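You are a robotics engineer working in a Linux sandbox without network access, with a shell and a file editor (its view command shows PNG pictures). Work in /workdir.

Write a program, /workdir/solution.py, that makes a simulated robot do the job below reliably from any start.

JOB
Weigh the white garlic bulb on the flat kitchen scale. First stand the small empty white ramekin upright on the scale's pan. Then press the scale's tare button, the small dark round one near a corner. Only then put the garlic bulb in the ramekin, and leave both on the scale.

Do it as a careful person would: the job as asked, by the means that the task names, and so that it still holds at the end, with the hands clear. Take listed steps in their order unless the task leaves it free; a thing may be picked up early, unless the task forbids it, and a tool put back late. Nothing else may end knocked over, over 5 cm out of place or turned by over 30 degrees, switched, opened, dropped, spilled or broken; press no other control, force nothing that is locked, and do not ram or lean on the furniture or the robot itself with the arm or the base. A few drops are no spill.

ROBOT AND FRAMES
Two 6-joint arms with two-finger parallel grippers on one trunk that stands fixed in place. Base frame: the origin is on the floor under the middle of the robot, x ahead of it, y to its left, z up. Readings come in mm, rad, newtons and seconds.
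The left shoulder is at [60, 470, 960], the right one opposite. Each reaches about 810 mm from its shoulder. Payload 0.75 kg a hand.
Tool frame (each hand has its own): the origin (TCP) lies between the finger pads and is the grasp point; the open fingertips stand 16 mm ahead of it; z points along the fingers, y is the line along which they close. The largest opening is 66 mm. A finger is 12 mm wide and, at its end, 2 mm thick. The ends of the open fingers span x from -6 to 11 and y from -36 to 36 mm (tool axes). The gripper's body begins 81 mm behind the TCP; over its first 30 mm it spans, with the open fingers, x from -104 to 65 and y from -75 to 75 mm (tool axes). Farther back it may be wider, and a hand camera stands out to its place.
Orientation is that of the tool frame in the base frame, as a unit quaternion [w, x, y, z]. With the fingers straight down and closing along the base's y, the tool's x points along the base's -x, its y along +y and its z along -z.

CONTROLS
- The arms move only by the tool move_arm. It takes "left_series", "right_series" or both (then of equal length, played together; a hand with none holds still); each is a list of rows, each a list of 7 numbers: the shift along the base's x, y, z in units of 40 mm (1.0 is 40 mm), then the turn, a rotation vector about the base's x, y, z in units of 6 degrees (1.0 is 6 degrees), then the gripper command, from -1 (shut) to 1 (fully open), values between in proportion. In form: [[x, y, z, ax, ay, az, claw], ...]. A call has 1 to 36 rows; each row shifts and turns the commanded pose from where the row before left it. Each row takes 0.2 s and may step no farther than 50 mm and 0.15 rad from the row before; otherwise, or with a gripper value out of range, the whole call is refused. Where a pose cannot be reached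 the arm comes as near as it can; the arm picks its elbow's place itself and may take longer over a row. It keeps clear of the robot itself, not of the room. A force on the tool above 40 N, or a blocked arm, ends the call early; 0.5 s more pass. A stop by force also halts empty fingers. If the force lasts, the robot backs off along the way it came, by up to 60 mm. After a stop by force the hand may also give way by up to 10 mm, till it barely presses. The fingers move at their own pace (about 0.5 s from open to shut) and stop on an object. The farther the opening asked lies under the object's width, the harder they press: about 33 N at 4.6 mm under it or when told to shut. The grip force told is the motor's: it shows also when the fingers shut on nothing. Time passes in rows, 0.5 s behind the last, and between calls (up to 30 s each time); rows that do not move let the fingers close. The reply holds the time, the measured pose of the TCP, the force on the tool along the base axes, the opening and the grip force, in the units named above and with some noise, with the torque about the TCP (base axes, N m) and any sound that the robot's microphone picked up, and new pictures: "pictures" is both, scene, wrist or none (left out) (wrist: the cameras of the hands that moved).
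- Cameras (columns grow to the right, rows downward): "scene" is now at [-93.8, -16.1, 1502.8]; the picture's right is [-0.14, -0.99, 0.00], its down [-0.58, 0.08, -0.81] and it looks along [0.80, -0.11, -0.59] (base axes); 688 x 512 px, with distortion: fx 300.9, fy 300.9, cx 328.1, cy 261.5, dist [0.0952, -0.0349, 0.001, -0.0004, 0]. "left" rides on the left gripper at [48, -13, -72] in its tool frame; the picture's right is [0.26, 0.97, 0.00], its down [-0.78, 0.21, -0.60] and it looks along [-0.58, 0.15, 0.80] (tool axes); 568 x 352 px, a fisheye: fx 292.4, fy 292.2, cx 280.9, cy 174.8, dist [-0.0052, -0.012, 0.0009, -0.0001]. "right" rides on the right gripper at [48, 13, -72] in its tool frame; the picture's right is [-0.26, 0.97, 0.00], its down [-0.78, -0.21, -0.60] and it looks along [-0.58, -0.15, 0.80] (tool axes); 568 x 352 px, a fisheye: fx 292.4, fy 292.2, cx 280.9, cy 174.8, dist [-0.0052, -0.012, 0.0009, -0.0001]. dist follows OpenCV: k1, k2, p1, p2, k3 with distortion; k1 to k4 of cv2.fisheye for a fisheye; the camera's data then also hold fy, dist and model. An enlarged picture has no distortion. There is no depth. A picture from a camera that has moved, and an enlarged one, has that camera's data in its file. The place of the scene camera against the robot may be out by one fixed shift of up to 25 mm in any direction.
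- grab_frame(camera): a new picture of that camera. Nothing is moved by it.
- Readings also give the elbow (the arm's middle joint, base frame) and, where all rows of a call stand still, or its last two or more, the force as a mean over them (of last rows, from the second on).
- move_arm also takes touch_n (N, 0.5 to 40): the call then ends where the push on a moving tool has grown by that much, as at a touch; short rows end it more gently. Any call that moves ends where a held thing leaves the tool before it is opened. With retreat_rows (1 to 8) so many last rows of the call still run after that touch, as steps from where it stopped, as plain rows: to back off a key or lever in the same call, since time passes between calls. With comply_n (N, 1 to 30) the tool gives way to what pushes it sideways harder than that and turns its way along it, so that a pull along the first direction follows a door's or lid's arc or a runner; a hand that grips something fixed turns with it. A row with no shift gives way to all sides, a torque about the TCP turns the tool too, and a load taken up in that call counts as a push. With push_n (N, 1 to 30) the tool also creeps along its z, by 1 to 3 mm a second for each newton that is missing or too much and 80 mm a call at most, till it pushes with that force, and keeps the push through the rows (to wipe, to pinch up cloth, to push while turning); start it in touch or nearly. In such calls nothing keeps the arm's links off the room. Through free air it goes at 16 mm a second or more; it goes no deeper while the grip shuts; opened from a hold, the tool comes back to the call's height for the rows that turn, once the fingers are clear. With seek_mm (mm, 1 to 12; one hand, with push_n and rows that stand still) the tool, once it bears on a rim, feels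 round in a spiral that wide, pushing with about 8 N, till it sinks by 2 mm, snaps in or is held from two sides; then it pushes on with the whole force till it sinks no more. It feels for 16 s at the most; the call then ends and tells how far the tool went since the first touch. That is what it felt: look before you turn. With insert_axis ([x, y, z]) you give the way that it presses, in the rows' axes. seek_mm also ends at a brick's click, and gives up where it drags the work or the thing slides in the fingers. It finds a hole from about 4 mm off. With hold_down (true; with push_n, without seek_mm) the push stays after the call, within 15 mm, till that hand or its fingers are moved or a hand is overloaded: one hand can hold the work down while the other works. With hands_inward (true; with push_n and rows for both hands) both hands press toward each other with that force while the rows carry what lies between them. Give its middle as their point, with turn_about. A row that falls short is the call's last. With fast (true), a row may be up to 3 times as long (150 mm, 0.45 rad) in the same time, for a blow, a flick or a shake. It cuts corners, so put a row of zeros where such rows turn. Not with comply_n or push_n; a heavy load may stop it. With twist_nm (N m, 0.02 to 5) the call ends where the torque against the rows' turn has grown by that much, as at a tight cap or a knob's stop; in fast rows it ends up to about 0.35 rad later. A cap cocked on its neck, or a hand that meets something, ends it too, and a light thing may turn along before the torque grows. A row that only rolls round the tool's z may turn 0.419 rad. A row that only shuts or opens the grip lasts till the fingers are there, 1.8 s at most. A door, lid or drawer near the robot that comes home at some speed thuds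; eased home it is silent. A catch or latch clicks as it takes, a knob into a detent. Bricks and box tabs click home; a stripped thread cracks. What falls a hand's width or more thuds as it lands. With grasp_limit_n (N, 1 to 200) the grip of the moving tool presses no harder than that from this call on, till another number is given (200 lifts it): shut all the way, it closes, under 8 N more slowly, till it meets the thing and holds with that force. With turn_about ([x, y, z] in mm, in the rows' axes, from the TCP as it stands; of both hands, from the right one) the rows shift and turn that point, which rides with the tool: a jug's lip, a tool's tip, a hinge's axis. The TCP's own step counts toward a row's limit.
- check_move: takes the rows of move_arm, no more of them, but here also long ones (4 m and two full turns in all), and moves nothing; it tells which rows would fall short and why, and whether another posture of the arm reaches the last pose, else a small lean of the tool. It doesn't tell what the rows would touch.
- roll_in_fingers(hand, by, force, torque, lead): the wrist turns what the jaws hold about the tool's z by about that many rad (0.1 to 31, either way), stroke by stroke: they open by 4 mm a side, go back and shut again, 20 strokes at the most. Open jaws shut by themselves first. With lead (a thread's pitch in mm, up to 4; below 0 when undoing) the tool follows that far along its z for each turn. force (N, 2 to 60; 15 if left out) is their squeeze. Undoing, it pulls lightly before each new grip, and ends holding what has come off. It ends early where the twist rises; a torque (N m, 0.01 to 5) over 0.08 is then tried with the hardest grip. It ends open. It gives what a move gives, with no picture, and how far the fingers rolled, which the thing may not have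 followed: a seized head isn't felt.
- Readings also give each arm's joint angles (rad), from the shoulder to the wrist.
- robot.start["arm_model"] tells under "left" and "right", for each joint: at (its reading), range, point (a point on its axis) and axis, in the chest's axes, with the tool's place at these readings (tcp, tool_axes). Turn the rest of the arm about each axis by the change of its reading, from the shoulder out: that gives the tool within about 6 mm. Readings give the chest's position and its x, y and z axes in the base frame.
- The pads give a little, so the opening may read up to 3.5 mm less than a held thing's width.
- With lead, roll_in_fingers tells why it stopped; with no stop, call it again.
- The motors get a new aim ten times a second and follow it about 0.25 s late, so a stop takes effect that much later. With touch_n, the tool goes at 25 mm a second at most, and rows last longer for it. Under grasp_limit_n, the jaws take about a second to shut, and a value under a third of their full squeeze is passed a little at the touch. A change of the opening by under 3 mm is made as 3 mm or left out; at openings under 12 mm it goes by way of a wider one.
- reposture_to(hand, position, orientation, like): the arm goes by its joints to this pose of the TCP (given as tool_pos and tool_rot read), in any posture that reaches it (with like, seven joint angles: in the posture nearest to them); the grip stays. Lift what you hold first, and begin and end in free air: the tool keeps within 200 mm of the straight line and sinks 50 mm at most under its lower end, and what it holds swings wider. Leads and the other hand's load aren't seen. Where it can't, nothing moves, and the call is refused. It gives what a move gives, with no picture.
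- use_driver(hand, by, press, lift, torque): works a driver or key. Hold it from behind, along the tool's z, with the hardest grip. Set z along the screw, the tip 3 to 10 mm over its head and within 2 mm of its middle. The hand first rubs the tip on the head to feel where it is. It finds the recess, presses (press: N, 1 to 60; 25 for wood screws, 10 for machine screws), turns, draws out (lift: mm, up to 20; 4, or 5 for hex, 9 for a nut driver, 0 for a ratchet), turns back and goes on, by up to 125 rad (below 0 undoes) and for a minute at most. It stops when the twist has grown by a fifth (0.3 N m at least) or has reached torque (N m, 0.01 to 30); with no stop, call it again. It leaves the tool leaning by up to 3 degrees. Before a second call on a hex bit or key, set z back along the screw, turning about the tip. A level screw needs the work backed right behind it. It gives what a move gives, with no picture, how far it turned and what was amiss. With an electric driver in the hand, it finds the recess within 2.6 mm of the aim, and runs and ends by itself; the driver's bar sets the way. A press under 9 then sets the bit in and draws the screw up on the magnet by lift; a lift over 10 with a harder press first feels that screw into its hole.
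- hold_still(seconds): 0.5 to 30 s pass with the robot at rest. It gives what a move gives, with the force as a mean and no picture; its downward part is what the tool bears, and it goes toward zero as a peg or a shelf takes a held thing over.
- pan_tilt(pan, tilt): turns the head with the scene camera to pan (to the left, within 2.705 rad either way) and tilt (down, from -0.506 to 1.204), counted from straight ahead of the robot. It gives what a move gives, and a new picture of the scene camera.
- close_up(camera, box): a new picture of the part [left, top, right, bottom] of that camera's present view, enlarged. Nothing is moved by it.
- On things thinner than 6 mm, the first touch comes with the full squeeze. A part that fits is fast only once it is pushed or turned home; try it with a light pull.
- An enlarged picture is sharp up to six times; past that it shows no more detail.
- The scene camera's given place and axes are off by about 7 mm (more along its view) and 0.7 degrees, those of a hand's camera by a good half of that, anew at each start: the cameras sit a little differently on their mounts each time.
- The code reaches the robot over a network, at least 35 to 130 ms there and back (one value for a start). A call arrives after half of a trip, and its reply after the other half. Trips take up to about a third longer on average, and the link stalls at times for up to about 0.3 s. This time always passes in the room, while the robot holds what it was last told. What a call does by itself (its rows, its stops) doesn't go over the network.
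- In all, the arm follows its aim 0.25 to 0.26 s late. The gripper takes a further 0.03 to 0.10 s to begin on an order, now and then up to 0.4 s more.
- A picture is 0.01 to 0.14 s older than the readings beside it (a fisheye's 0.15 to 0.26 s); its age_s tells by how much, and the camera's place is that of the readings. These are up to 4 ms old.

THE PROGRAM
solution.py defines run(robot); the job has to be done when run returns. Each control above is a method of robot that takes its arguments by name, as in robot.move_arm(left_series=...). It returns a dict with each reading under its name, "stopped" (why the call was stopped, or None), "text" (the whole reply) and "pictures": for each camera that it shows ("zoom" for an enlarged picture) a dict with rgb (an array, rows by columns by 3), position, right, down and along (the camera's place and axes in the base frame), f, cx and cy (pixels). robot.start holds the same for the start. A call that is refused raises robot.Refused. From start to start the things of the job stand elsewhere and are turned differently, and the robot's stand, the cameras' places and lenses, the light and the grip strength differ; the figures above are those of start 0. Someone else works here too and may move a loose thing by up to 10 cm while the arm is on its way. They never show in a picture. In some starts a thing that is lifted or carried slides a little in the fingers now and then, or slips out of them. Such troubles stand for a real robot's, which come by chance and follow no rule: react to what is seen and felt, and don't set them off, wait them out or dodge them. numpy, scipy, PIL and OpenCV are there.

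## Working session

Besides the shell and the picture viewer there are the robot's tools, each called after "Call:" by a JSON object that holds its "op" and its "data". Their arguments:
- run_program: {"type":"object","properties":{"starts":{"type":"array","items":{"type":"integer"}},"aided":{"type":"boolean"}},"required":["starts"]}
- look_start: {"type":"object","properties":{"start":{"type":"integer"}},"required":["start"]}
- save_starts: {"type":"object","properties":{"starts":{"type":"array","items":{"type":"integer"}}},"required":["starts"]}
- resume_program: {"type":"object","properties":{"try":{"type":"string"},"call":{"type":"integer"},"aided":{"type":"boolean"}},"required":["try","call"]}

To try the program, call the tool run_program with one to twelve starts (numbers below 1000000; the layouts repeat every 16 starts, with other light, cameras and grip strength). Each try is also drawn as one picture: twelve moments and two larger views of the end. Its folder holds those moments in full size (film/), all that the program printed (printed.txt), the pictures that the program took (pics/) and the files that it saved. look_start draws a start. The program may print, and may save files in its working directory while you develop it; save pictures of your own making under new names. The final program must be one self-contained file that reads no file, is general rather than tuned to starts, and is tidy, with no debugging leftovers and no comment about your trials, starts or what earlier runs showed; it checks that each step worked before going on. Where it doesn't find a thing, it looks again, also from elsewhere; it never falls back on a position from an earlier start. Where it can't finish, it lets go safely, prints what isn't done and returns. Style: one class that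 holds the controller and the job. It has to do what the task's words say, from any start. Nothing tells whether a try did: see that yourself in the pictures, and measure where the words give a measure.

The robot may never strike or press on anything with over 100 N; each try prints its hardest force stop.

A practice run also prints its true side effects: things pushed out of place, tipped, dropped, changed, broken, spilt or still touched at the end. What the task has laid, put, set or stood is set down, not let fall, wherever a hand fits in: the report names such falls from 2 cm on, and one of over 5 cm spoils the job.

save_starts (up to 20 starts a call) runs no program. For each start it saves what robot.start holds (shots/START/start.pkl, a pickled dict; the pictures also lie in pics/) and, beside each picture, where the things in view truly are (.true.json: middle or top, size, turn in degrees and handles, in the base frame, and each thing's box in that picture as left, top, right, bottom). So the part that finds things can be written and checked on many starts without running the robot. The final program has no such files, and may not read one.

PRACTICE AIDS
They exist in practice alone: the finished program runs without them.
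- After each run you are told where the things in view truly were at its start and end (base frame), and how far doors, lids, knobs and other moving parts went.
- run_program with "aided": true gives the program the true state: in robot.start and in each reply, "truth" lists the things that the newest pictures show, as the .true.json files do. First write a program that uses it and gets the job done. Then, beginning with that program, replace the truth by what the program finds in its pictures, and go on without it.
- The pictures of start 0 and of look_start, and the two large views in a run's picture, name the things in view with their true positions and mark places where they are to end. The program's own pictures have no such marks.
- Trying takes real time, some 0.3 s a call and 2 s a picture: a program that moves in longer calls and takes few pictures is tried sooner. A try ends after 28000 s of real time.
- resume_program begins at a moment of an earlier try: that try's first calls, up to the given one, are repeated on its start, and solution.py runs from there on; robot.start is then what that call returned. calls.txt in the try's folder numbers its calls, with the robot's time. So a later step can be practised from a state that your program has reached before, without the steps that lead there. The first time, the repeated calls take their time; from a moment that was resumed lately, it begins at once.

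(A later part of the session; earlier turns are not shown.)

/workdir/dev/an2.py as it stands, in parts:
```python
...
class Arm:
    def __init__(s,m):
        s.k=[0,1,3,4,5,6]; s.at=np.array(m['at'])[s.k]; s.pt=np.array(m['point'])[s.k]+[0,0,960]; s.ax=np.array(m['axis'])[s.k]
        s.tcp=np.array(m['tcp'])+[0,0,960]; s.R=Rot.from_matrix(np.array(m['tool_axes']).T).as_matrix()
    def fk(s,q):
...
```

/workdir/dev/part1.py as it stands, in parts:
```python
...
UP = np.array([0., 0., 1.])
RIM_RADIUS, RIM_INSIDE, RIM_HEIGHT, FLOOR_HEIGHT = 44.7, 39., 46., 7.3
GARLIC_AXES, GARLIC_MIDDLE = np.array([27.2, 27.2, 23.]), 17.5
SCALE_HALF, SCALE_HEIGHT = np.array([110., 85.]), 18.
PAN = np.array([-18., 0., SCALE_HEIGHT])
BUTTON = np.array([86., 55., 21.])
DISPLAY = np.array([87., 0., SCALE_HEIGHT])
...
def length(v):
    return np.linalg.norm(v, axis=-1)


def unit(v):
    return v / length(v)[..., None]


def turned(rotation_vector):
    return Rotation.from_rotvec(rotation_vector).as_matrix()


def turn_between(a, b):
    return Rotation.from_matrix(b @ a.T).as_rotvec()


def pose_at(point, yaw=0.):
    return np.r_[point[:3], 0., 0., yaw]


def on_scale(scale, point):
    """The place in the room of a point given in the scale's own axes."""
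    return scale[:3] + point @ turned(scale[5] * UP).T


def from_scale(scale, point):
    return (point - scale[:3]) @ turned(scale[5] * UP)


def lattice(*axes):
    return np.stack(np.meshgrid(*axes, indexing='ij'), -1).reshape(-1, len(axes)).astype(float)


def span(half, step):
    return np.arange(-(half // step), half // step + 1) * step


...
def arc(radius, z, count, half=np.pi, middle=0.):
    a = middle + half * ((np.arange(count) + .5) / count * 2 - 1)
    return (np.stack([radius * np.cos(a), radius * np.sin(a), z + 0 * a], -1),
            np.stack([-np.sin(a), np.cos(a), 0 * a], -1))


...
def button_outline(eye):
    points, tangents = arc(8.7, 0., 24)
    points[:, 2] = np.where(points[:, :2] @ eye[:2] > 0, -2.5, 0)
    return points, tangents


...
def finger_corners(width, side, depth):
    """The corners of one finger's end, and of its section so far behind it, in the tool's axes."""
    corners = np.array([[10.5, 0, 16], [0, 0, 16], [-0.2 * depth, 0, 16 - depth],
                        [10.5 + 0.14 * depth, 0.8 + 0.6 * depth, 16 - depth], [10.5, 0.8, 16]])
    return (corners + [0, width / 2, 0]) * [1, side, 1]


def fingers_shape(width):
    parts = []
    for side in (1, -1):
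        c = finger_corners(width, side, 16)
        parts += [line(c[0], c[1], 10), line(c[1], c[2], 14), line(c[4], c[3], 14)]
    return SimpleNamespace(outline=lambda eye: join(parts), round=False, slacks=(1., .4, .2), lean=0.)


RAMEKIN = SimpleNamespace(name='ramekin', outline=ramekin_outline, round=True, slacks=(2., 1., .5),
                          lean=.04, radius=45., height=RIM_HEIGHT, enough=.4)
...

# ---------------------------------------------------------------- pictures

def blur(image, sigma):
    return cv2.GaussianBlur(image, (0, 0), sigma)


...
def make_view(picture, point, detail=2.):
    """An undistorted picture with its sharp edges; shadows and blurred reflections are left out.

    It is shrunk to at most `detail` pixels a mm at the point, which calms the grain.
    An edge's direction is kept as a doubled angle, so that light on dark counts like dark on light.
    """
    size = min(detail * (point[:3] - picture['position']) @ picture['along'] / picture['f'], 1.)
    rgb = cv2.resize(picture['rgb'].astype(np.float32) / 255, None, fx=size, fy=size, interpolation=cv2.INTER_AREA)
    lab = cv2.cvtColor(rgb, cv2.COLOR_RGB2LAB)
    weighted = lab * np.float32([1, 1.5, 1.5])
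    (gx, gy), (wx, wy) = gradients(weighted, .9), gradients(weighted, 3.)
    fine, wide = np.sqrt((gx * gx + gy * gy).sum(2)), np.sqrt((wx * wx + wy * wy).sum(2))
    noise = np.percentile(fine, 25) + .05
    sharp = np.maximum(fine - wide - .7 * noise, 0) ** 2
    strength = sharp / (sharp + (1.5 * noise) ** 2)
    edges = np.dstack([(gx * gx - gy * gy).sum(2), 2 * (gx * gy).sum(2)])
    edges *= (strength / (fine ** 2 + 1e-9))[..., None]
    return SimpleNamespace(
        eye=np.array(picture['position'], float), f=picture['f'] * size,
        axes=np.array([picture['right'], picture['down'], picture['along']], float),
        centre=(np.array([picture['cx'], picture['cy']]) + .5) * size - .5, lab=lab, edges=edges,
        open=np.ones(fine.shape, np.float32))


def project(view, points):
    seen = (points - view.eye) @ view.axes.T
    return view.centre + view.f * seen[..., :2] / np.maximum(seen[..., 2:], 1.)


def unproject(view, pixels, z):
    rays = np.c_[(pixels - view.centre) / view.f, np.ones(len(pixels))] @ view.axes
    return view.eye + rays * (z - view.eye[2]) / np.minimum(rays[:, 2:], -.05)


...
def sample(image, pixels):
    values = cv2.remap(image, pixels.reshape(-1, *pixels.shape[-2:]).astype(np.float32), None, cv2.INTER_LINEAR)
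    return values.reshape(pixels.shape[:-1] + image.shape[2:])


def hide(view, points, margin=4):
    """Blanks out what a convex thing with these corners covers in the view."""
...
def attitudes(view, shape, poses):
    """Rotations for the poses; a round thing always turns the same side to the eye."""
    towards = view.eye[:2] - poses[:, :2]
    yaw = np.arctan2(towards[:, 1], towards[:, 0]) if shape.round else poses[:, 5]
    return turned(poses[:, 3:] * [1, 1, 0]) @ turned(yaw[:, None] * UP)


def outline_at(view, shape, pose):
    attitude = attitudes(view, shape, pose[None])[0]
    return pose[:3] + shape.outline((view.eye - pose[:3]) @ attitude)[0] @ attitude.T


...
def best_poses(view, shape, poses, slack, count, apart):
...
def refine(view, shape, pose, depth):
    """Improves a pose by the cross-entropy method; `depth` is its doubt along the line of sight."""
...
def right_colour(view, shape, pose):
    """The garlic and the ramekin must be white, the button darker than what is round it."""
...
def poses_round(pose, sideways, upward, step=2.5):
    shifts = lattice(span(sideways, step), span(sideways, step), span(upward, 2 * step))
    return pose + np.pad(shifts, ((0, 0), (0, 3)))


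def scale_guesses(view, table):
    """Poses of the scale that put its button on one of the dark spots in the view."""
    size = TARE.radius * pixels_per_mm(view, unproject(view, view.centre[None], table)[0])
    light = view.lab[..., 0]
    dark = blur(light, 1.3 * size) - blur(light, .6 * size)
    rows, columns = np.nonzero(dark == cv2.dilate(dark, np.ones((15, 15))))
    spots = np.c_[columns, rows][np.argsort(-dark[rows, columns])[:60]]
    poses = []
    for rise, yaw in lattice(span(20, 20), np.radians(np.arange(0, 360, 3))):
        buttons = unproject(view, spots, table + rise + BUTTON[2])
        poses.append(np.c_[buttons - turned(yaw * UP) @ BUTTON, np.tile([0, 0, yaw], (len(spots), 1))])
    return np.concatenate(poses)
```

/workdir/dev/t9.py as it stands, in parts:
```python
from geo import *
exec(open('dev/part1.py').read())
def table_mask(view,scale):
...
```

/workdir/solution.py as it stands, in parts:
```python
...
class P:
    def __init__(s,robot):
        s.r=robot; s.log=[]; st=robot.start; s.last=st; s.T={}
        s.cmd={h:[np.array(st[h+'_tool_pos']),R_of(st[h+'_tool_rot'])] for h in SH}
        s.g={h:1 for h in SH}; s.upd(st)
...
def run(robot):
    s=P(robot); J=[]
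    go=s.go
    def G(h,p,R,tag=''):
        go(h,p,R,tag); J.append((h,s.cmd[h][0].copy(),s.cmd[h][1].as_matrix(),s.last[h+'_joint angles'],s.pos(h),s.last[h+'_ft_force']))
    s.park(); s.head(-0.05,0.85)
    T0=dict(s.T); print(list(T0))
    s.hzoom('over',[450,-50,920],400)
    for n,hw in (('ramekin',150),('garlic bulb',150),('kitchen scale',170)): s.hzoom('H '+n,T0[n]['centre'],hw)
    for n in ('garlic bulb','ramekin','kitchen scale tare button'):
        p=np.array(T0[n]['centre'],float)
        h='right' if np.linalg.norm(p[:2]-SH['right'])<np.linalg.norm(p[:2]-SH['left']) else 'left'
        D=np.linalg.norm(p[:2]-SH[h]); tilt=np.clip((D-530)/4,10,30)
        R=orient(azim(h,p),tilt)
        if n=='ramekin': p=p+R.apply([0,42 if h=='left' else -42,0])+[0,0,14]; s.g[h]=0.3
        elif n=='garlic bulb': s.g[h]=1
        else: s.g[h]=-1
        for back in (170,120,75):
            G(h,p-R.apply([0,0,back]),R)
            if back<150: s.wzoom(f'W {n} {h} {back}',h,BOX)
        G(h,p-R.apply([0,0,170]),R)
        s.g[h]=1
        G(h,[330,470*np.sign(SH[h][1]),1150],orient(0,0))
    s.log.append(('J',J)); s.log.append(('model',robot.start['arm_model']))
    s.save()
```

View /workdir/dev/m1.png

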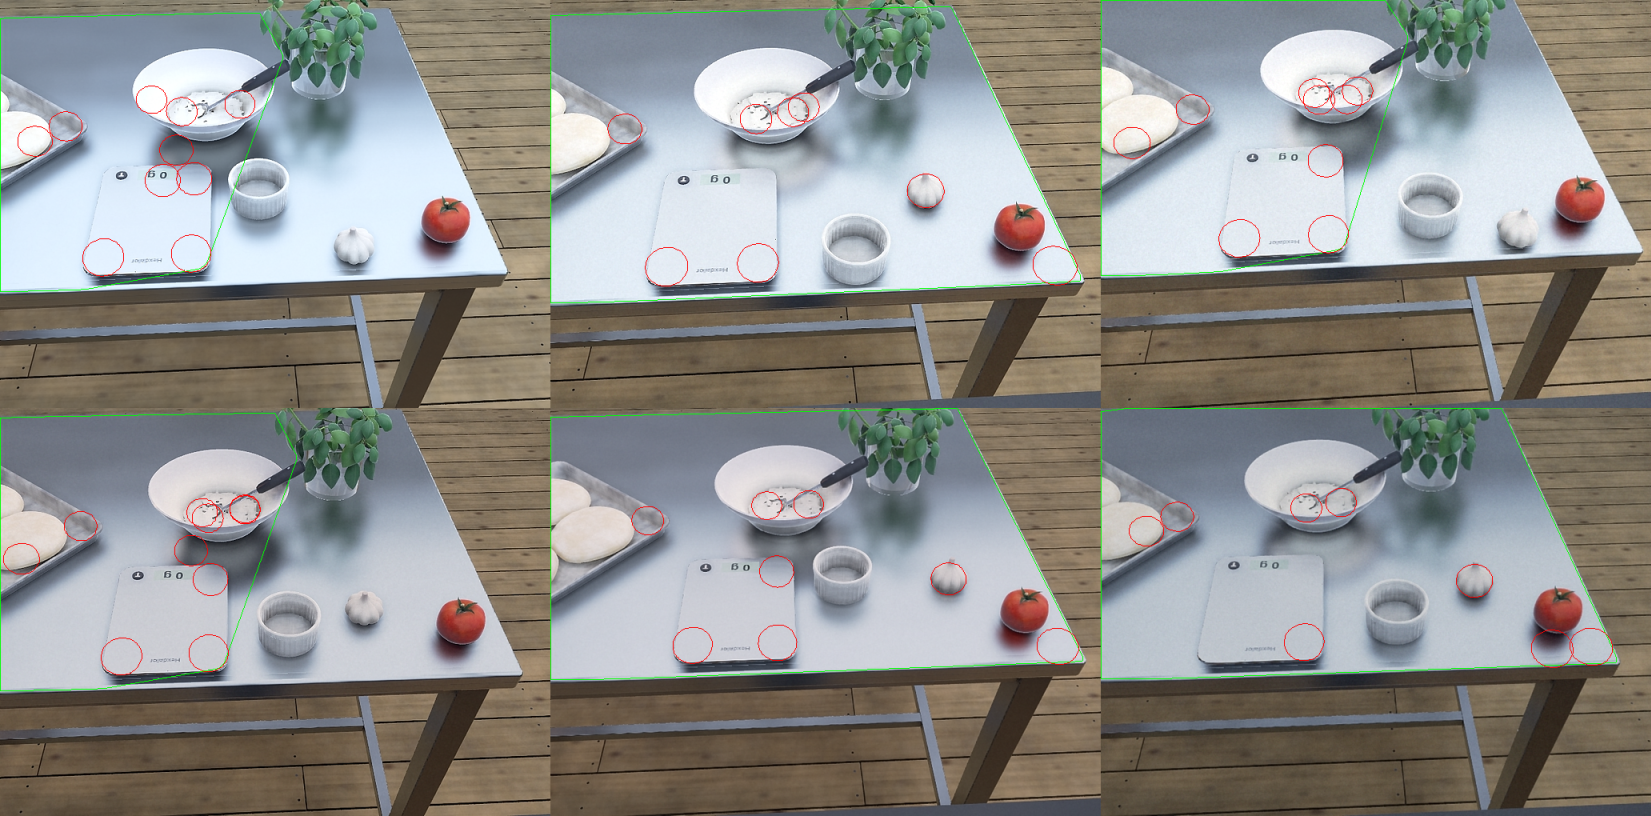

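```bash
cd /workdir; python3 - <<'E'
s=open('dev/part1.py').read()
a=s.index("RAMEKIN = SimpleNamespace"); b=s.index("# ---------------------------------------------------------------- pictures")
s=s[:a]+'''# slacks: how far an edge may lie off the outline, from the first pass of a fit to the last.
# enough: the least score that counts as seen. The pads' point `pad` (tool axes) is laid on the
# thing at `pinch` (radius, height), with the fingers `opening` apart; closed on it they are `widths` apart.
RAMEKIN = SimpleNamespace(name='ramekin', outline=ramekin_outline, round=True, slacks=(2., 1., .6), lean=.04,
                          enough=.38, radius=45., height=RIM_HEIGHT, pinch=(41., 33.),
                          pad=np.array([4., 0., 6.]), opening=38., widths=(.8, 12.), squeeze=200.)
GARLIC = SimpleNamespace(name='garlic', outline=garlic_outline, round=True, slacks=(2., 1.3), lean=0.,
                         enough=.38, radius=28., height=51., pinch=(0., GARLIC_MIDDLE),
                         pad=np.array([4.5, 0., 9.]), opening=66., widths=(40., 61.), squeeze=18.)
TARE = SimpleNamespace(name='tare button', outline=button_outline, round=True, slacks=(1.5, .7, .4), lean=0.,
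                       enough=.55, height=0., pinch=(0., 0.), pad=np.array([9., 0., 16.]), opening=0.)
SCALE = SimpleNamespace(name='scale', outline=scale_outline, round=False, slacks=(4., 2., 1.), lean=0.,
                        enough=.4, height=BUTTON[2])


'''+s[b:]
s=s.replace("slacks=(1., .4, .2), lean=0.)","slacks=(1., .4, .2), lean=0., height=0.)")
s=s.replace("size = TARE.radius * pixels_per_mm","size = BUTTON_RADIUS * pixels_per_mm").replace("arc(8.7, 0., 24)","arc(BUTTON_RADIUS, 0., 24)")
s=s.replace("BUTTON = np.array([86., 55., 21.])","BUTTON, BUTTON_RADIUS = np.array([86., 55., 21.]), 8.7")
open('dev/part1.py','w').write(s)
E
cat > dev/part2.py <<'E'


def surrounding_edges(view, shape, pose):
    pixels = project(view, outline_at(view, shape, pose))
    rings = np.concatenate([pixels.mean(0) + k * (pixels - pixels.mean(0)) for k in (1.25, 1.35, 1.45)])
    return sample(length(view.edges), rings).mean()


def hide_thing(view, shape, pose, mirrored=False):
    points = outline_at(view, shape, pose)
    if mirrored:
        points = np.r_[points, points * [1, 1, -1] + 2 * pose[2] * UP]
    hide(view, points)


def table_top(view, scale):
    """A mask of the table: the hull of the large smooth patches that are about as grey as the scale."""
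    lab = blur(view.lab, 1.5)
    grey = np.median(sample(lab, project(view, on_scale(scale, lattice(span(90, 15), span(70, 14), [18])))), axis=0)
    smooth = (lab[..., 0] > .5 * grey[0]) & (length(lab[..., 1:] - grey[1:]) < 11) & (blur(length(view.edges), 1) < .3)
    smooth = cv2.morphologyEx(smooth.astype(np.uint8), cv2.MORPH_OPEN, np.ones((15, 15)))
    _, labels, stats, _ = cv2.connectedComponentsWithStats(smooth, connectivity=4)
    areas = np.r_[0, stats[1:, cv2.CC_STAT_AREA]]
    patches = np.argwhere(areas[labels] >= .15 * areas.max())
    return cv2.fillConvexPoly(np.zeros_like(smooth), cv2.convexHull(patches[:, ::-1].astype(np.int32)), 1)


def over_scale(scale, points, margin=0.):
    return (np.abs(from_scale(scale, points[..., :3])[..., :2]) < SCALE_HALF + margin).all(-1)


def resting(scale, poses):
    """The poses, put down on the scale or on the table under it."""
    poses = poses.copy()
    poses[:, 2] = scale[2] + SCALE_HEIGHT * over_scale(scale, poses)
    return poses


def ink_width(view, scale):
    """How wide the writing on the scale's display is."""
    along = span(28, .5)
    points = on_scale(scale, DISPLAY + lattice(span(7, .5), along, [0]))
    light = sample(view.lab[..., 0], project(view, points)).reshape(-1, len(along))
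    inked = along[(light < .72 * np.percentile(light, 80)).sum(0) > 3]
    return np.ptp(inked) if len(inked) else 0.


# ---------------------------------------------------------------- arms

OPEN = 66.
WRIST_BACK, EASY_STRETCH, FULL_STRETCH = 200., 572., 594.
PLAY = np.radians([.08, .9, .55, .1, .22, .2])
PARKING = (np.array([330., 450., 1150.]), np.array([200., 650., 1180.]))
GAZES = ((450., -30.), (450., 270.), (450., -330.), (700., 0.))
HAND_BOX = [60, 0, 508, 240]
CLEARANCE = 22.
ZERO_INK = (15., 31.)


def make_arm(start, hand):
    """An arm's kinematics. `lead` is how far each joint's command runs ahead of it through its friction."""
    model, chest, axes = start['arm_model'][hand], start['chest position'], np.array(start['chest axes'])
    joints = [k for k, (low, high) in enumerate(model['range']) if high > low]
    points = chest + np.array(model['point'])[joints] @ axes
    return SimpleNamespace(
        joints=joints, at=np.array(model['at'])[joints], points=points, shoulder=points[1],
        axes=unit(np.array(model['axis'])[joints]) @ axes, tcp=chest + np.array(model['tcp']) @ axes,
        attitude=Rotation.from_matrix((np.array(model['tool_axes']) @ axes).T).as_matrix(),
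        lead=np.zeros(len(joints)), opening=OPEN, eye_error=None, parked=None)


def forward(arm, angles):
    """The tool's place, attitude and Jacobian at these joint angles."""
    rotation, shift, axes, points = np.eye(3), np.zeros(3), [], []
    for axis, point, angle in zip(arm.axes, arm.points, angles - arm.at):
        axes.append(rotation @ axis)
        points.append(rotation @ point + shift)
        turn = turned(axes[-1] * angle)
        rotation, shift = turn @ rotation, turn @ (shift - points[-1]) + points[-1]
    tcp = rotation @ arm.tcp + shift
    return tcp, rotation @ arm.attitude, np.c_[np.cross(axes, tcp - np.array(points)), axes].T


def inverse(arm, point, attitude, angles):
    """Joint angles near the given ones for this pose, drawn in if the arm would be overstretched."""
    wrist = point - WRIST_BACK * attitude[:, 2] - arm.shoulder
    point = point - unit(wrist) * max(length(wrist) - FULL_STRETCH, 0)
    for _ in range(20):
        tcp, rotation, jacobian = forward(arm, angles)
        step = np.linalg.lstsq(jacobian, np.r_[point - tcp, turn_between(rotation, attitude)], rcond=None)[0]
        angles = angles + np.clip(step, -.1, .1)
        if np.abs(step).max() < 1e-5:
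            break
    return angles


def stretch(arm, point, attitude):
    return length(point - WRIST_BACK * attitude[:, 2] - arm.shoulder)


def leaning(yaw, tilt):
    """Fingers down, leaning by `tilt` towards the bearing `yaw`, and closing level."""
    return turned(yaw * UP) @ turned([0, np.pi - tilt, 0])


def grasp_point(shape, pose, attitude, side):
    radius, height = shape.pinch
    return pose[:3] + side * radius * attitude[:, 1] + height * UP - attitude @ shape.pad


def hand_points(opening):
    """Points on the outside of the fingers, the gripper's body and its camera, in the tool's axes."""
    fingers = [finger_corners(opening, side, depth)[2:4] for side in (1, -1) for depth in (0, 15, 30, 45, 60)]
    return np.concatenate(fingers + [lattice((-30, 30), span(75, 37.5), [-81]),
                                     lattice((-104, 65), span(30, 30), [-81, -111]),
                                     lattice((38, 60), span(25, 25), [-62])])


def post_gaps(points, posts):
    """How far each point is from each upright post (x, y, radius, top), sideways and upward."""
    return length(points[:, None, :2] - posts[:, :2]) - posts[:, 2], points[:, None, 2] - posts[:, 3]


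def best_stance(arm, shape, pose, tilt, side, posts):
    """The cost and attitude of the best way to hold a thing at this pose, clear of the posts."""
    bearing = np.arctan2(*(pose[:2] - arm.shoulder[:2])[::-1])
    posts = posts[length(posts[:, :2] - pose[:2]) < 260]
    points = hand_points(shape.opening)
    best = (np.inf, None)
    for swing in np.radians(span(75, 15)):
        attitude = leaning(bearing + swing, tilt)
        tcp = grasp_point(shape, pose, attitude, side)
        reach = stretch(arm, tcp + CLEARANCE * UP, attitude)
        if 250 < reach < EASY_STRETCH:
            gap = np.maximum(*post_gaps(tcp + points @ attitude.T, posts)).min(initial=99)
            cost = max(25 - gap, 0) ** 2 / 10 + 40 * tilt ** 2 + 4 * swing ** 2 + max(reach - 540, 0) / 8
            best = min(best, (cost, attitude), key=lambda item: item[0])
    return best


def carrying_path(shape, grip, start, goal, attitudes_, table, posts):
    """Tool poses that take a held thing from start to above goal, no higher than the things between ask."""
    count = int(length(goal[:2] - start[:2]) / 20) + 2
    shares = np.linspace(0, 1, count)
    feet = start[:3] + shares[:, None] * (goal[:3] - start[:3])
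    turns = turned(shares[:, None] * turn_between(*attitudes_)) @ attitudes_[0]
    points = hand_points(shape.opening) - grip
    needs = []
    for foot, attitude in zip(feet * [1, 1, 0], turns):
        beside, above = post_gaps(np.r_[foot[None], foot + points @ attitude.T], posts)
        beside[0] -= shape.radius
        needs.append(np.max(-above[beside < 12], initial=table))
    needs[0], needs[-1] = max(needs[0], start[2]), max(needs[-1], goal[2])
    apart = length(feet[:, None, :2] - feet[:, :2])
    feet[:, 2] = (np.array(needs) - 1.2 * apart).max(1) + CLEARANCE
    return [(foot - attitude @ grip, attitude) for foot, attitude in zip(feet, turns)]


# ---------------------------------------------------------------- the job

class GarlicWeigher:
    """Looks, does the next step that is still open, and looks again until the job is seen to be done.

    A step that goes wrong raises RuntimeError; the hand then lets go and the next look decides.
    """

    def __init__(self, robot):
        self.robot = robot
        self.state = dict(robot.start)
        self.arms = {hand: make_arm(robot.start, hand) for hand in ('left', 'right')}
        self.head = robot.start['pictures']['scene']
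        self.gaze = None
        self.table = float(robot.start['chest position'][2]) - 60.
        self.scene = None
        self.busy = None
        self.load = None
        self.pressed = self.tared = False
        self.open_step = 'finding the things'

    # ------------------------------------------------------------ moving

    def tool(self, hand):
        w, x, y, z = self.state[hand + '_tool_rot']
        return np.array(self.state[hand + '_tool_pos'], float), Rotation.from_quat([x, y, z, w]).as_matrix()

    def width(self, hand):
        return self.state[hand + '_width']

    def send(self, hand, rows, **options):
        claw = 2 * self.arms[hand].opening / OPEN - 1
        for first in range(0, len(rows), 36):
            series = [[*map(float, row), float(claw)] for row in rows[first:first + 36]]
            self.state.update(self.robot.move_arm(**{hand + '_series': series}, **options))
            if self.state['stopped']:
                self.arms[hand].lead[:] = 0
                raise RuntimeError(f"the {hand} arm was stopped: {self.state['stopped']}")

    def set_fingers(self, hand, opening, **options):
        self.arms[hand].opening = float(np.clip(opening, 0, OPEN))
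        self.send(hand, np.zeros((1, 6)), **options)

    def move(self, hand, *path, step=25.):
        """Goes straight from pose to pose. A joint that turns round is first led through its friction."""
        arm = self.arms[hand]
        arm.parked = None
        point, attitude = self.tool(hand)
        angles = inverse(arm, point, attitude, np.array(self.state[hand + '_joint angles'])[arm.joints])
        aim, rows = forward(arm, angles + arm.lead), []
        for goal, goal_attitude in path:
            shift, turn = goal - point, turn_between(attitude, goal_attitude)
            count = int(max(length(shift) / step, length(turn) / .1)) + 1
            for share in np.arange(1, count + 1) / count:
                before, angles = angles, inverse(arm, point + share * shift, turned(share * turn) @ attitude, angles)
                arm.lead = np.where(np.abs(angles - before) > 6e-4, np.sign(angles - before) * PLAY, arm.lead)
                last, aim = aim, forward(arm, angles + arm.lead)
                row = np.r_[(aim[0] - last[0]) / 40, np.degrees(turn_between(last[1], aim[1])) / 6]
                parts = int(max(length(row[:3]) / 1.2, length(row[3:]) / 1.4)) + 1
                rows += [row / parts] * parts
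            point, attitude = goal, goal_attitude
        self.send(hand, rows)

    def settle(self, hand, point, attitude, tolerance=1.5):
        """Moves to a pose and corrects until the readings show the tool there."""
        for _ in range(6):
            self.move(hand, (point, attitude), step=12.)
            here, attitude = self.tool(hand)
            if length(point - here) < tolerance:
                return
        if length(point - here) > 6:
            raise RuntimeError(f'the {hand} arm does not get to its place')

    def press_down(self, hand, travel, firmness):
        """Goes down in small steps until the tool stays behind by `firmness` mm; tells whether it did."""
        start, attitude = self.tool(hand)
        here, behind = start, 0.
        while behind < firmness and start[2] - here[2] < travel:
            self.move(hand, (np.r_[start[:2], here[2] - 3], attitude))
            before, here = here, self.tool(hand)[0]
            behind = max(behind + 2.2 - (before[2] - here[2]), 0)
        return behind >= firmness

    def back_off(self, hand, distance=90.):
        point, attitude = self.tool(hand)
        self.move(hand, (point - distance * attitude[:, 2], attitude), step=15.)

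    def park(self, place=0):
        for hand, arm in self.arms.items():
            if arm.parked != place:
                point, attitude = self.tool(hand)
                goal = PARKING[place] * [1, np.sign(arm.shoulder[1]), 1]
                risen = point + .3 * (goal - point) + .5 * (goal[2] - point[2]) * UP
                self.move(hand, (risen, attitude), (goal, leaning(0., 0.)), step=40.)
                arm.parked = place
        self.busy = None

    # ------------------------------------------------------------ looking with the head

    def turn_head(self, gaze):
        if gaze != self.gaze:
            x, y, z = np.r_[gaze, self.table] - self.head['position']
            reply = self.robot.pan_tilt(pan=float(np.arctan2(y, x)), tilt=float(np.arctan2(-z, np.hypot(x, y))))
            self.head, self.gaze = reply['pictures']['scene'], gaze

    def head_view(self, point, half, detail=2.):
        """An enlarged picture that shows `half` mm to each side of the point."""
        head = self.head
        x, y, depth = np.array([head['right'], head['down'], head['along']]) @ (point[:3] - head['position'])
        size = np.array(head['rgb'].shape[1::-1])
        reach = np.minimum(half * head['f'] / depth * size / size[0], size / 2)
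        middle = np.clip([head['cx'], head['cy']] + head['f'] * np.array([x, y]) / depth, reach, size - reach)
        box = [int(edge) for edge in np.r_[middle - reach, middle + reach]]
        return make_view(self.robot.close_up(camera='scene', box=box)['pictures']['zoom'], point, detail)

    def find_scale(self, overview):
        for guess in best_poses(overview, SCALE, scale_guesses(overview, self.table), 3., 3, 40):
            pose, score = refine(self.head_view(guess, 190), SCALE, guess, 15.)
            if score > SCALE.enough:
                return pose
        return None

    def find_loose(self, overview, shape, scene):
        """The ramekin, or the garlic outside it: the likeliest places in the overview, checked from close up."""
        def merit(view, pose, score):
            return score - (surrounding_edges(view, shape, pose) if shape is GARLIC else 0)

        def without_ramekin(view):
            if shape is GARLIC:
                hide_thing(view, RAMEKIN, scene.ramekin)
            return view

        pixels = np.argwhere(table_top(overview, scene.scale)[::3, ::3])[:, ::-1] * 3
        places = resting(scene.scale, np.pad(unproject(overview, pixels, self.table), ((0, 0), (0, 3))))
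        guesses = best_poses(without_ramekin(overview), shape, places, 2.5, 16 if shape is GARLIC else 4, 30)
        guesses = [refine(overview, shape, guess, 0.) for guess in guesses]
        guesses = [guess for guess in guesses if right_colour(overview, shape, guess[0])]
        for guess, _ in sorted(guesses, key=lambda guess: -merit(overview, *guess))[:3]:
            view = without_ramekin(self.head_view(guess + 20 * UP[[0, 1, 2, 0, 0, 0]], 130))
            found = fit(view, shape, resting(scene.scale, poses_round(pose_at(guess), 22, 0)), 0.)
            if found and merit(view, *found) > shape.enough - .03:
                return found[0]
        return None

    def find_in_ramekin(self, scene):
        floor = pose_at(scene.ramekin[:3] + FLOOR_HEIGHT * UP)
        found = fit(self.head_view(floor, 110), GARLIC, poses_round(floor, 10, 0), 0.)
        return found[0] if found else None

    def survey(self):
        """Finds the scale, the ramekin and the garlic, from other sides and with the arms elsewhere if need be."""
        scene = SimpleNamespace(scale=None, ramekin=None, garlic=None, filled=False, views=[])
        for place, gaze in [(place, gaze) for place in range(len(PARKING)) for gaze in GAZES]:
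            self.park(place)
            self.turn_head(gaze)
            overview = self.head_view(np.r_[gaze, self.table], 420)
            if scene.scale is None:
                scene.scale = self.find_scale(overview)
            if scene.scale is None:
                continue
            self.table = scene.scale[2]
            scene.views.append((overview, table_top(overview, scene.scale)))
            if scene.ramekin is None:
                scene.ramekin = self.find_loose(overview, RAMEKIN, scene)
            if scene.ramekin is None:
                continue
            scene.garlic = self.find_loose(overview, GARLIC, scene)
            if scene.garlic is None and self.tared and not self.shows_zero(scene.scale):
                scene.garlic = self.find_in_ramekin(scene)
                scene.filled = scene.garlic is not None
            if scene.garlic is not None:
                scene.clutter = self.find_clutter(scene)
                self.turn_head(GAZES[0])
                return scene
        missing = next(name for name in ('scale', 'ramekin', 'garlic') if getattr(scene, name) is None)
        raise LookupError(f'the {missing} is nowhere to be seen')

    def find_clutter(self, scene):
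        """Posts for whatever else shows edges on the table."""
        points = []
        for view, top in scene.views:
            for shape in (SCALE, RAMEKIN, GARLIC):
                hide_thing(view, shape, getattr(scene, shape.name), mirrored=True)
            busy = (blur(length(view.edges), 1) > .45) & (cv2.erode(top, np.ones((15, 15))) > 0)
            points.append(unproject(view, np.argwhere(busy)[:, ::-1], self.table + 25)[:, :2])
        points = np.unique(np.round(np.concatenate(points) / 8), axis=0) * 8
        return np.c_[points, np.tile([3., self.table + 60], (len(points), 1))]

    def posts(self, *leave_out):
        """Everything on the table as upright posts (x, y, radius, top)."""
        scene = self.scene
        slab = on_scale(scene.scale, lattice(span(90, 22.5), span(65, 21.6), [SCALE.height]))
        posts = [scene.clutter, np.insert(slab, 2, 20., axis=1)]
        for shape in (RAMEKIN, GARLIC):
            if not any(shape is other for other in leave_out):
                x, y, z = getattr(scene, shape.name)[:3]
                posts.append([[x, y, shape.radius, z + shape.height]])
        return np.concatenate(posts)

    def shows_zero(self, scale):
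        view = self.head_view(on_scale(scale, DISPLAY), 110, detail=3.)
        return ZERO_INK[0] < ink_width(view, scale) < ZERO_INK[1]

    # ------------------------------------------------------------ looking with a hand

    def hand_picture(self, hand):
        return self.robot.close_up(camera=hand, box=HAND_BOX)['pictures']['zoom']

    def calibrate(self, hand):
        """Measures how the hand's camera sits on its mount, by where it sees the open fingertips."""
        point, attitude = self.tool(hand)
        view = make_view(self.hand_picture(hand), point, detail=5.)
        view.eye, view.axes = (view.eye - point) @ attitude, view.axes @ attitude
        fingers = fingers_shape(self.width(hand))
        shifts = np.pad(lattice(*[span(16, 2)] * 3), ((0, 0), (0, 3)))
        shift, score = refine(view, fingers, best_poses(view, fingers, shifts, 1.5, 1, 1)[0], 1.)
        if score > .55:
            self.arms[hand].eye_error = shift[:3]

    def hand_view(self, hand, point):
        """The hand camera's view with the fingers blanked out."""
        tcp, attitude = self.tool(hand)
        view = make_view(self.hand_picture(hand), point)
        view.eye -= attitude @ self.arms[hand].eye_error
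        for side in (1, -1):
            hide(view, tcp + finger_corners(self.width(hand), side, 65) @ attitude.T)
        return view

    def look(self, hand, shape, pose, sideways, upward):
        found = fit(self.hand_view(hand, pose), shape, poses_round(pose, sideways, upward), 3.)
        if found is None:
            raise RuntimeError(f'the {hand} hand does not see the {shape.name}')
        return found[0]

    # ------------------------------------------------------------ steps

    def plan(self, shape, *poses, into=None):
        """The cheapest hand, side and attitudes that serve at all these poses, or None."""
        posts = [self.posts(shape), self.posts(shape, into)]
        best = SimpleNamespace(cost=np.inf)
        for hand, arm in self.arms.items():
            for tilt, side in lattice(np.radians(np.arange(5, 31, 5)), (1, -1) if shape.pinch[0] else (1,)):
                costs, stances = zip(*(best_stance(arm, shape, pose, tilt, side, near)
                                       for pose, near in zip(poses, posts)))
                if sum(costs) < best.cost:
                    best = SimpleNamespace(cost=sum(costs), hand=hand, side=side, attitudes=stances)
        return best if best.cost < np.inf else None

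    def free_spots(self, shape):
        """Bare places on the table for a thing, those first that suit both arms and have room."""
        view, top = self.scene.views[0]
        spots = lattice(np.arange(200, 650, 10), span(400, 10), [self.table])
        border = project(view, spots[:, None] + arc(shape.radius + 30, 0., 12)[0])
        spots = spots[sample(top, border).all(1)]
        room = post_gaps(spots, self.posts(shape))[0].min(1) - shape.radius
        far = np.max([length(spots - arm.shoulder) for arm in self.arms.values()], axis=0)
        order = np.argsort(far - np.minimum(room, 45))
        return [pose_at(spot) for spot in spots[order][room[order] > 25][:60:3]]

    def hover(self, plan, shape, pose):
        """Brings a hand above a thing; returns its pose as that hand sees it and the shift from the head's."""
        hand, attitude = plan.hand, plan.attitudes[0]
        arm, self.busy = self.arms[hand], hand
        arm.opening = OPEN if arm.eye_error is None else shape.opening
        for back in (130., 105., 155.):
            self.move(hand, (grasp_point(shape, pose, attitude, plan.side) - back * attitude[:, 2], attitude), step=40.)
            if arm.eye_error is None:
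                self.calibrate(hand)
            if arm.eye_error is not None:
                break
        else:
            raise RuntimeError(f'the {hand} camera does not see its fingertips')
        self.set_fingers(hand, shape.opening, grasp_limit_n=200)
        seen = self.look(hand, shape, pose_at(pose), 50, 35)
        if shape is not TARE:
            again = fit(self.head_view(pose, 150), shape, poses_round(pose, 55, 0), 0.)
            pose = pose if again is None else again[0]
        return seen, seen[:3] - pose[:3]

    def close_in(self, plan, shape, pose, *backs):
        """Nears a thing along the fingers and looks at it anew from each of these distances."""
        hand, attitude = plan.hand, plan.attitudes[0]
        for back in backs:
            point = grasp_point(shape, pose, attitude, plan.side)
            self.settle(hand, point - back * attitude[:, 2], attitude, tolerance=1.5 + back / 15)
            before, pose = pose, self.look(hand, shape, pose, 15, 10)
            if length(pose[:3] - before[:3]) > 9 + back / 8:
                raise RuntimeError(f'the {shape.name} has moved')
        return pose

    def check_hold(self):
        low, high = self.load.shape.widths
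        if not low < self.width(self.busy) < high:
            name, self.load = self.load.shape.name, None
            raise RuntimeError(f'the {name} is not in the fingers')

    def pick_up(self, plan, shape, pose):
        hand = plan.hand
        pose, shift = self.hover(plan, shape, pose)
        pose = self.close_in(plan, shape, pose, 70., 35., 15.)
        self.settle(hand, grasp_point(shape, pose, plan.attitudes[0], plan.side), plan.attitudes[0])
        self.set_fingers(hand, 0, grasp_limit_n=shape.squeeze)
        self.send(hand, np.zeros((3, 6)))
        tcp, attitude = self.tool(hand)
        grip = (pose[:3] - tcp) @ attitude
        grip[1] = -plan.side * shape.pinch[0]
        self.load = SimpleNamespace(shape=shape, grip=grip, shift=shift, origin=tcp + attitude @ grip,
                                    attitude=plan.attitudes[0])
        self.check_hold()

    def carry(self, goal, attitude):
        """Takes the held thing to above a goal that is given as the hand sees it."""
        hand, load = self.busy, self.load
        tcp, now = self.tool(hand)
        posts = self.posts(load.shape) + np.insert(load.shift, 2, 0)
        path = carrying_path(load.shape, load.grip, tcp + now @ load.grip, goal, (now, attitude),
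                             self.table + load.shift[2], posts)
        self.settle(hand, *path[0], tolerance=5.)
        self.check_hold()
        self.move(hand, *path[1:])
        self.check_hold()

    def set_down(self, goal, attitude):
        hand, load = self.busy, self.load
        self.settle(hand, goal[:3] + 12 * UP - attitude @ load.grip, attitude, tolerance=3.)
        self.check_hold()
        if not self.press_down(hand, 32., 3.):
            raise RuntimeError(f'the {load.shape.name} met no support')
        self.release(load.shape.opening)

    def release(self, opening):
        self.load = None
        self.set_fingers(self.busy, opening)
        self.back_off(self.busy)

    def put_in_ramekin(self, attitude):
        """Centres the held garlic over the ramekin, lowers it until it is borne, and opens just a little."""
        hand, load = self.busy, self.load
        ramekin = pose_at(self.scene.ramekin[:3] + load.shift)
        for height, doubt in ((RIM_HEIGHT + CLEARANCE, 30), (RIM_HEIGHT + 5, 10)):
            self.settle(hand, ramekin[:3] + height * UP - attitude @ load.grip, attitude, tolerance=2.5)
            self.check_hold()
            tcp, now = self.tool(hand)
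            view = self.hand_view(hand, ramekin)
            hide(view, tcp + now @ load.grip + GARLIC_MIDDLE * UP + 1.12 * GARLIC_AXES * unit(lattice(*[(-2, -1, 1, 2)] * 3)))
            found = fit(view, RAMEKIN, poses_round(ramekin, doubt, 12), 3.)
            if found is None:
                raise RuntimeError(f'the {hand} hand does not see the ramekin')
            ramekin = found[0]
        self.settle(hand, ramekin[:3] + (RIM_HEIGHT - 15) * UP - attitude @ load.grip, attitude)
        self.check_hold()
        self.press_down(hand, 32., 3.)
        self.release(self.width(hand) + 8)

    def bring(self, shape, goal=None):
        """Takes a thing to its goal; if no hand reaches both, or with no goal, to a free spot on the table."""
        start = getattr(self.scene, shape.name)
        into = RAMEKIN if shape is GARLIC else None
        plan = None if goal is None else self.plan(shape, start, goal, into=into)
        direct, spot = plan is not None, goal
        if not direct:
            for spot in self.free_spots(shape):
                plan = self.plan(shape, start, spot)
                if plan and (goal is None or self.plan(shape, spot, goal, into=into)):
                    break
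            else:
                raise RuntimeError(f'no hand can bring the {shape.name} to its place')
        self.pick_up(plan, shape, start)
        target = spot[:3] + self.load.shift
        self.carry(target, plan.attitudes[1])
        if direct and into:
            self.put_in_ramekin(plan.attitudes[1])
        else:
            self.set_down(target, plan.attitudes[1])

    def press_tare(self):
        button = pose_at(on_scale(self.scene.scale, BUTTON))
        plan = self.plan(TARE, button)
        if plan is None:
            raise RuntimeError('the tare button is out of reach')
        button, _ = self.hover(plan, TARE, button)
        button = self.close_in(plan, TARE, button, 70., 35.)
        self.settle(plan.hand, grasp_point(TARE, button, plan.attitudes[0], 1) + 9 * UP, plan.attitudes[0])
        self.pressed = self.press_down(plan.hand, 22., 6.)
        self.back_off(plan.hand)

    def let_go(self):
        """Leaves the busy hand empty and clear; what it still holds goes back to where it was taken from."""
        hand, load = self.busy, self.load
        if load is not None:
            try:
                self.check_hold()
                self.carry(load.origin, load.attitude)
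                self.set_down(load.origin, load.attitude)
                return
            except RuntimeError:
                if self.load is not None:
                    self.press_down(hand, 120., 3.)
                    self.release(load.shape.opening)
                    return
        if hand is not None:
            self.set_fingers(hand, max(self.arms[hand].opening, min(self.width(hand) + 10, OPEN)))
            self.back_off(hand)

    def next_step(self):
        """Does what the scene asks for next; returns True when nothing is left to do."""
        scene = self.scene = self.survey()
        pan = on_scale(scene.scale, PAN)
        on_pan = length(scene.ramekin[:2] - pan[:2]) < (35 if self.tared else 20)
        garlic_off = not over_scale(scene.scale, scene.garlic, GARLIC.radius / 2)
        if scene.filled:
            self.open_step = None if on_pan else 'keeping the ramekin on the pan'
            return True
        if not on_pan:
            self.pressed = self.tared = False
        elif garlic_off:
            self.tared = self.pressed and self.shows_zero(scene.scale)
        if not self.tared and not garlic_off:
            self.open_step = 'clearing the scale'
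            self.bring(GARLIC)
        elif not on_pan:
            self.open_step = 'standing the ramekin on the pan'
            self.bring(RAMEKIN, pose_at(pan))
        elif not self.tared:
            self.open_step = 'taring the scale'
            self.press_tare()
        else:
            self.open_step = 'putting the garlic in the ramekin'
            self.bring(GARLIC, pose_at(scene.ramekin[:3] + FLOOR_HEIGHT * UP))
        return False

    def run(self):
        trouble = 'too many attempts'
        for _ in range(24):
            try:
                if self.next_step():
                    break
            except LookupError as error:
                trouble = error
                break
            except (RuntimeError, self.robot.Refused) as error:
                trouble = error
                print(f'Trying again: {error}.')
                self.let_go()
        self.park()
        print('Done.' if self.open_step is None else f'Not done: {self.open_step} and what follows ({trouble}).')


def run(robot):
    GarlicWeigher(robot).run()
E
cat > dev/tail.py <<'E'


# ---- development wrapper
import pickle, traceback, os
_LOG = []; _TXT = open('dbg.txt', 'w'); _N = [0]
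np.set_printoptions(suppress=True, linewidth=200, precision=1)
def _p(*a): print(_N[0], *a, file=_TXT, flush=True)
class _Rec:
    def __init__(s, r): s._r = r; s.start = r.start; s.Refused = r.Refused; s.T = {}
    def __getattr__(s, n):
        def call(**k):
            r = getattr(s._r, n)(**k); _N[0] += 1; d = dict(r)
            if d.get('pictures'): d['pictures'] = {c: {**p, 'rgb': cv2.imencode('.jpg', p['rgb'], [1, 97])[1]} for c, p in d['pictures'].items()}
            _LOG.append((n, k, d)); return r
        return call
def _wrap(name, after):
    f = getattr(GarlicWeigher, name)
    def g(s, *a, **k):
        o = f(s, *a, **k); after(s, o, *a, **k); return o
    setattr(GarlicWeigher, name, g)
_fit = fit
def fit(view, shape, poses, depth):
    o = _fit(view, shape, poses, depth); g = np.median(poses, 0)
    _p('  fit', shape.name, 'head' if view.eye[2] > 1400 else 'hand', 'NONE' if o is None else f'{o[0][:3]} d{o[0][:3]-g[:3]} lean{np.degrees(o[0][3:5])} {o[1]:.2f}')
    _LOG.append(('fit', dict(n=_N[0], shape=shape.name, px=project(view, outline_at(view, shape, g if o is None else o[0])), f=view.f, score=o and o[1], open=view.open > 0), {}))
    return o
_ink = ink_width
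def ink_width(v, s):
    o = _ink(v, s); _p('  ink', o); return o
_mv = GarlicWeigher.move
def _move(s, hand, *path, **k):
    arm = s.arms[hand]; J = lambda: inverse(arm, *s.tool(hand), np.array(s.state[hand + '_joint angles'])[arm.joints])
    q0 = J(); l0 = arm.lead.copy(); p0 = s.tool(hand)[0]
    _mv(s, hand, *path, **k)
    q1 = J(); qt = inverse(arm, *path[-1], q1)
    _LOG.append(('joint', dict(hand=hand, q0=q0, q1=q1, qt=qt, l0=l0, l1=arm.lead.copy(), n=_N[0], d=path[-1][0] - p0, e=s.tool(hand)[0] - path[-1][0]), {}))
    _p('    mv', hand[0], 'd', path[-1][0] - p0, 'err', s.tool(hand)[0] - path[-1][0], 'F', s.state[hand + '_ft_force'], 'w', s.width(hand), 'z %.1f' % s.tool(hand)[0][2])
GarlicWeigher.move = _move
_wrap('survey', lambda s, o: _p('SURVEY t', s.state['time_s'], o.scale, o.ramekin[:3], o.garlic[:3], o.filled, len(o.clutter)))
_wrap('plan', lambda s, o, sh, *a, **k: _p('PLAN', sh.name, [x[:3] for x in a], o and (o.hand, round(o.cost, 1), o.side, [(round(np.degrees(np.arctan2(-A[0, 1], A[1, 1]))), round(np.degrees(np.arccos(-A[2, 2])))) for A in o.attitudes])))
_wrap('calibrate', lambda s, o, h: _p('CAL', h, s.arms[h].eye_error))
_wrap('hover', lambda s, o, *a: _p('HOVER shift', o[1]))
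_wrap('pick_up', lambda s, o, *a: _p('PICKED', s.load.grip, s.width(s.busy), s.state[s.busy + '_finger_force']))
_wrap('press_down', lambda s, o, *a: _p('PRESSED', o))
_rel = GarlicWeigher.release
def _release(s, opening):
    if 'truth' in s.robot.start:
        r = s.robot.close_up(camera=s.busy, box=HAND_BOX)
        _p('TRUTH at release', [(t['name'], t['centre']) for t in r['truth'] if t['name'] in ('ramekin', 'garlic bulb')])
    _rel(s, opening)
GarlicWeigher.release = _release
def run(robot):
    try:
        GarlicWeigher(_Rec(robot)).run()
    except Exception:
        print(traceback.format_exc()[-700:])
    finally:
        st = {k: v for k, v in robot.start.items()}
        pickle.dump((st, _LOG), open('log.pkl', 'wb'))
E
cat > dev/build.sh <<'E'
#!/bin/sh
cd /workdir; if [ "$1" = final ]; then cat dev/part1.py dev/part2.py > solution.py; else cat dev/part1.py dev/part2.py dev/tail.py > solution.py; fi; python3 -m py_compile solution.py
E
chmod +x dev/build.sh; dev/build.sh
```

```text
(no output)
```

Call:
{"op": "run_program", "data": {"starts": [32], "aided": true}}

```text
start 32: the program ran to its end; ended at 227 s after 224 calls; force stops 1, the hardest at 41 N; side effects: none; picture: runs/007_start32/film.png
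truly, at the start (base frame, mm): ramekin middle [509.0, -37.0, 923.0], turned 85.0 degrees; kitchen scale pan top [452.0, 120.0, 918.0], turned 90.0 degrees; kitchen scale tare button middle [556.0, 175.0, 919.0], slid to -0.0 (shut 0.0, open 2.0); garlic bulb middle [396.0, -165.0, 926.0], turned -118.0 degrees; kitchen scale middle [470.0, 120.0, 909.0], turned 90.0 degrees; tomato middle [430.0, -300.0, 925.0], turned 90.0 degrees
truly, at the end (base frame, mm): ramekin middle [431.0, 121.0, 941.0], turned 95.0 degrees; kitchen scale pan top [452.0, 120.0, 918.0], turned 90.0 degrees; kitchen scale tare button middle [556.0, 175.0, 919.0], slid to -0.0 (shut 0.0, open 2.0); garlic bulb middle [434.0, 115.0, 952.0], turned -87.0 degrees; dough ball middle [462.0, 551.0, 919.0]; tomato middle [430.0, -300.0, 925.0], turned 90.0 degrees; dough ball middle [575.0, 479.0, 922.0]; baking tray middle [613.0, 518.0, 913.0], turned 139.0 degrees; dough ball middle [556.0, 653.0, 918.0]; dough ball middle [667.0, 381.0, 917.0]; dough ball middle [669.0, 571.0, 918.0]; kitchen scale middle [470.0, 120.0, 909.0], turned 90.0 degrees
truly, parts that move: kitchen scale tare button slides from 0 (shut) to 2 (open) mm: -0 at the start, -0 to 2 on the way, -0 at the end
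Trying again: the left arm was stopped: stopped in row 1 (left hand): the force on the tool passed its limit at 41 N (the readings are from after the stop); the commanded pose is now the measured one.
Done.
```

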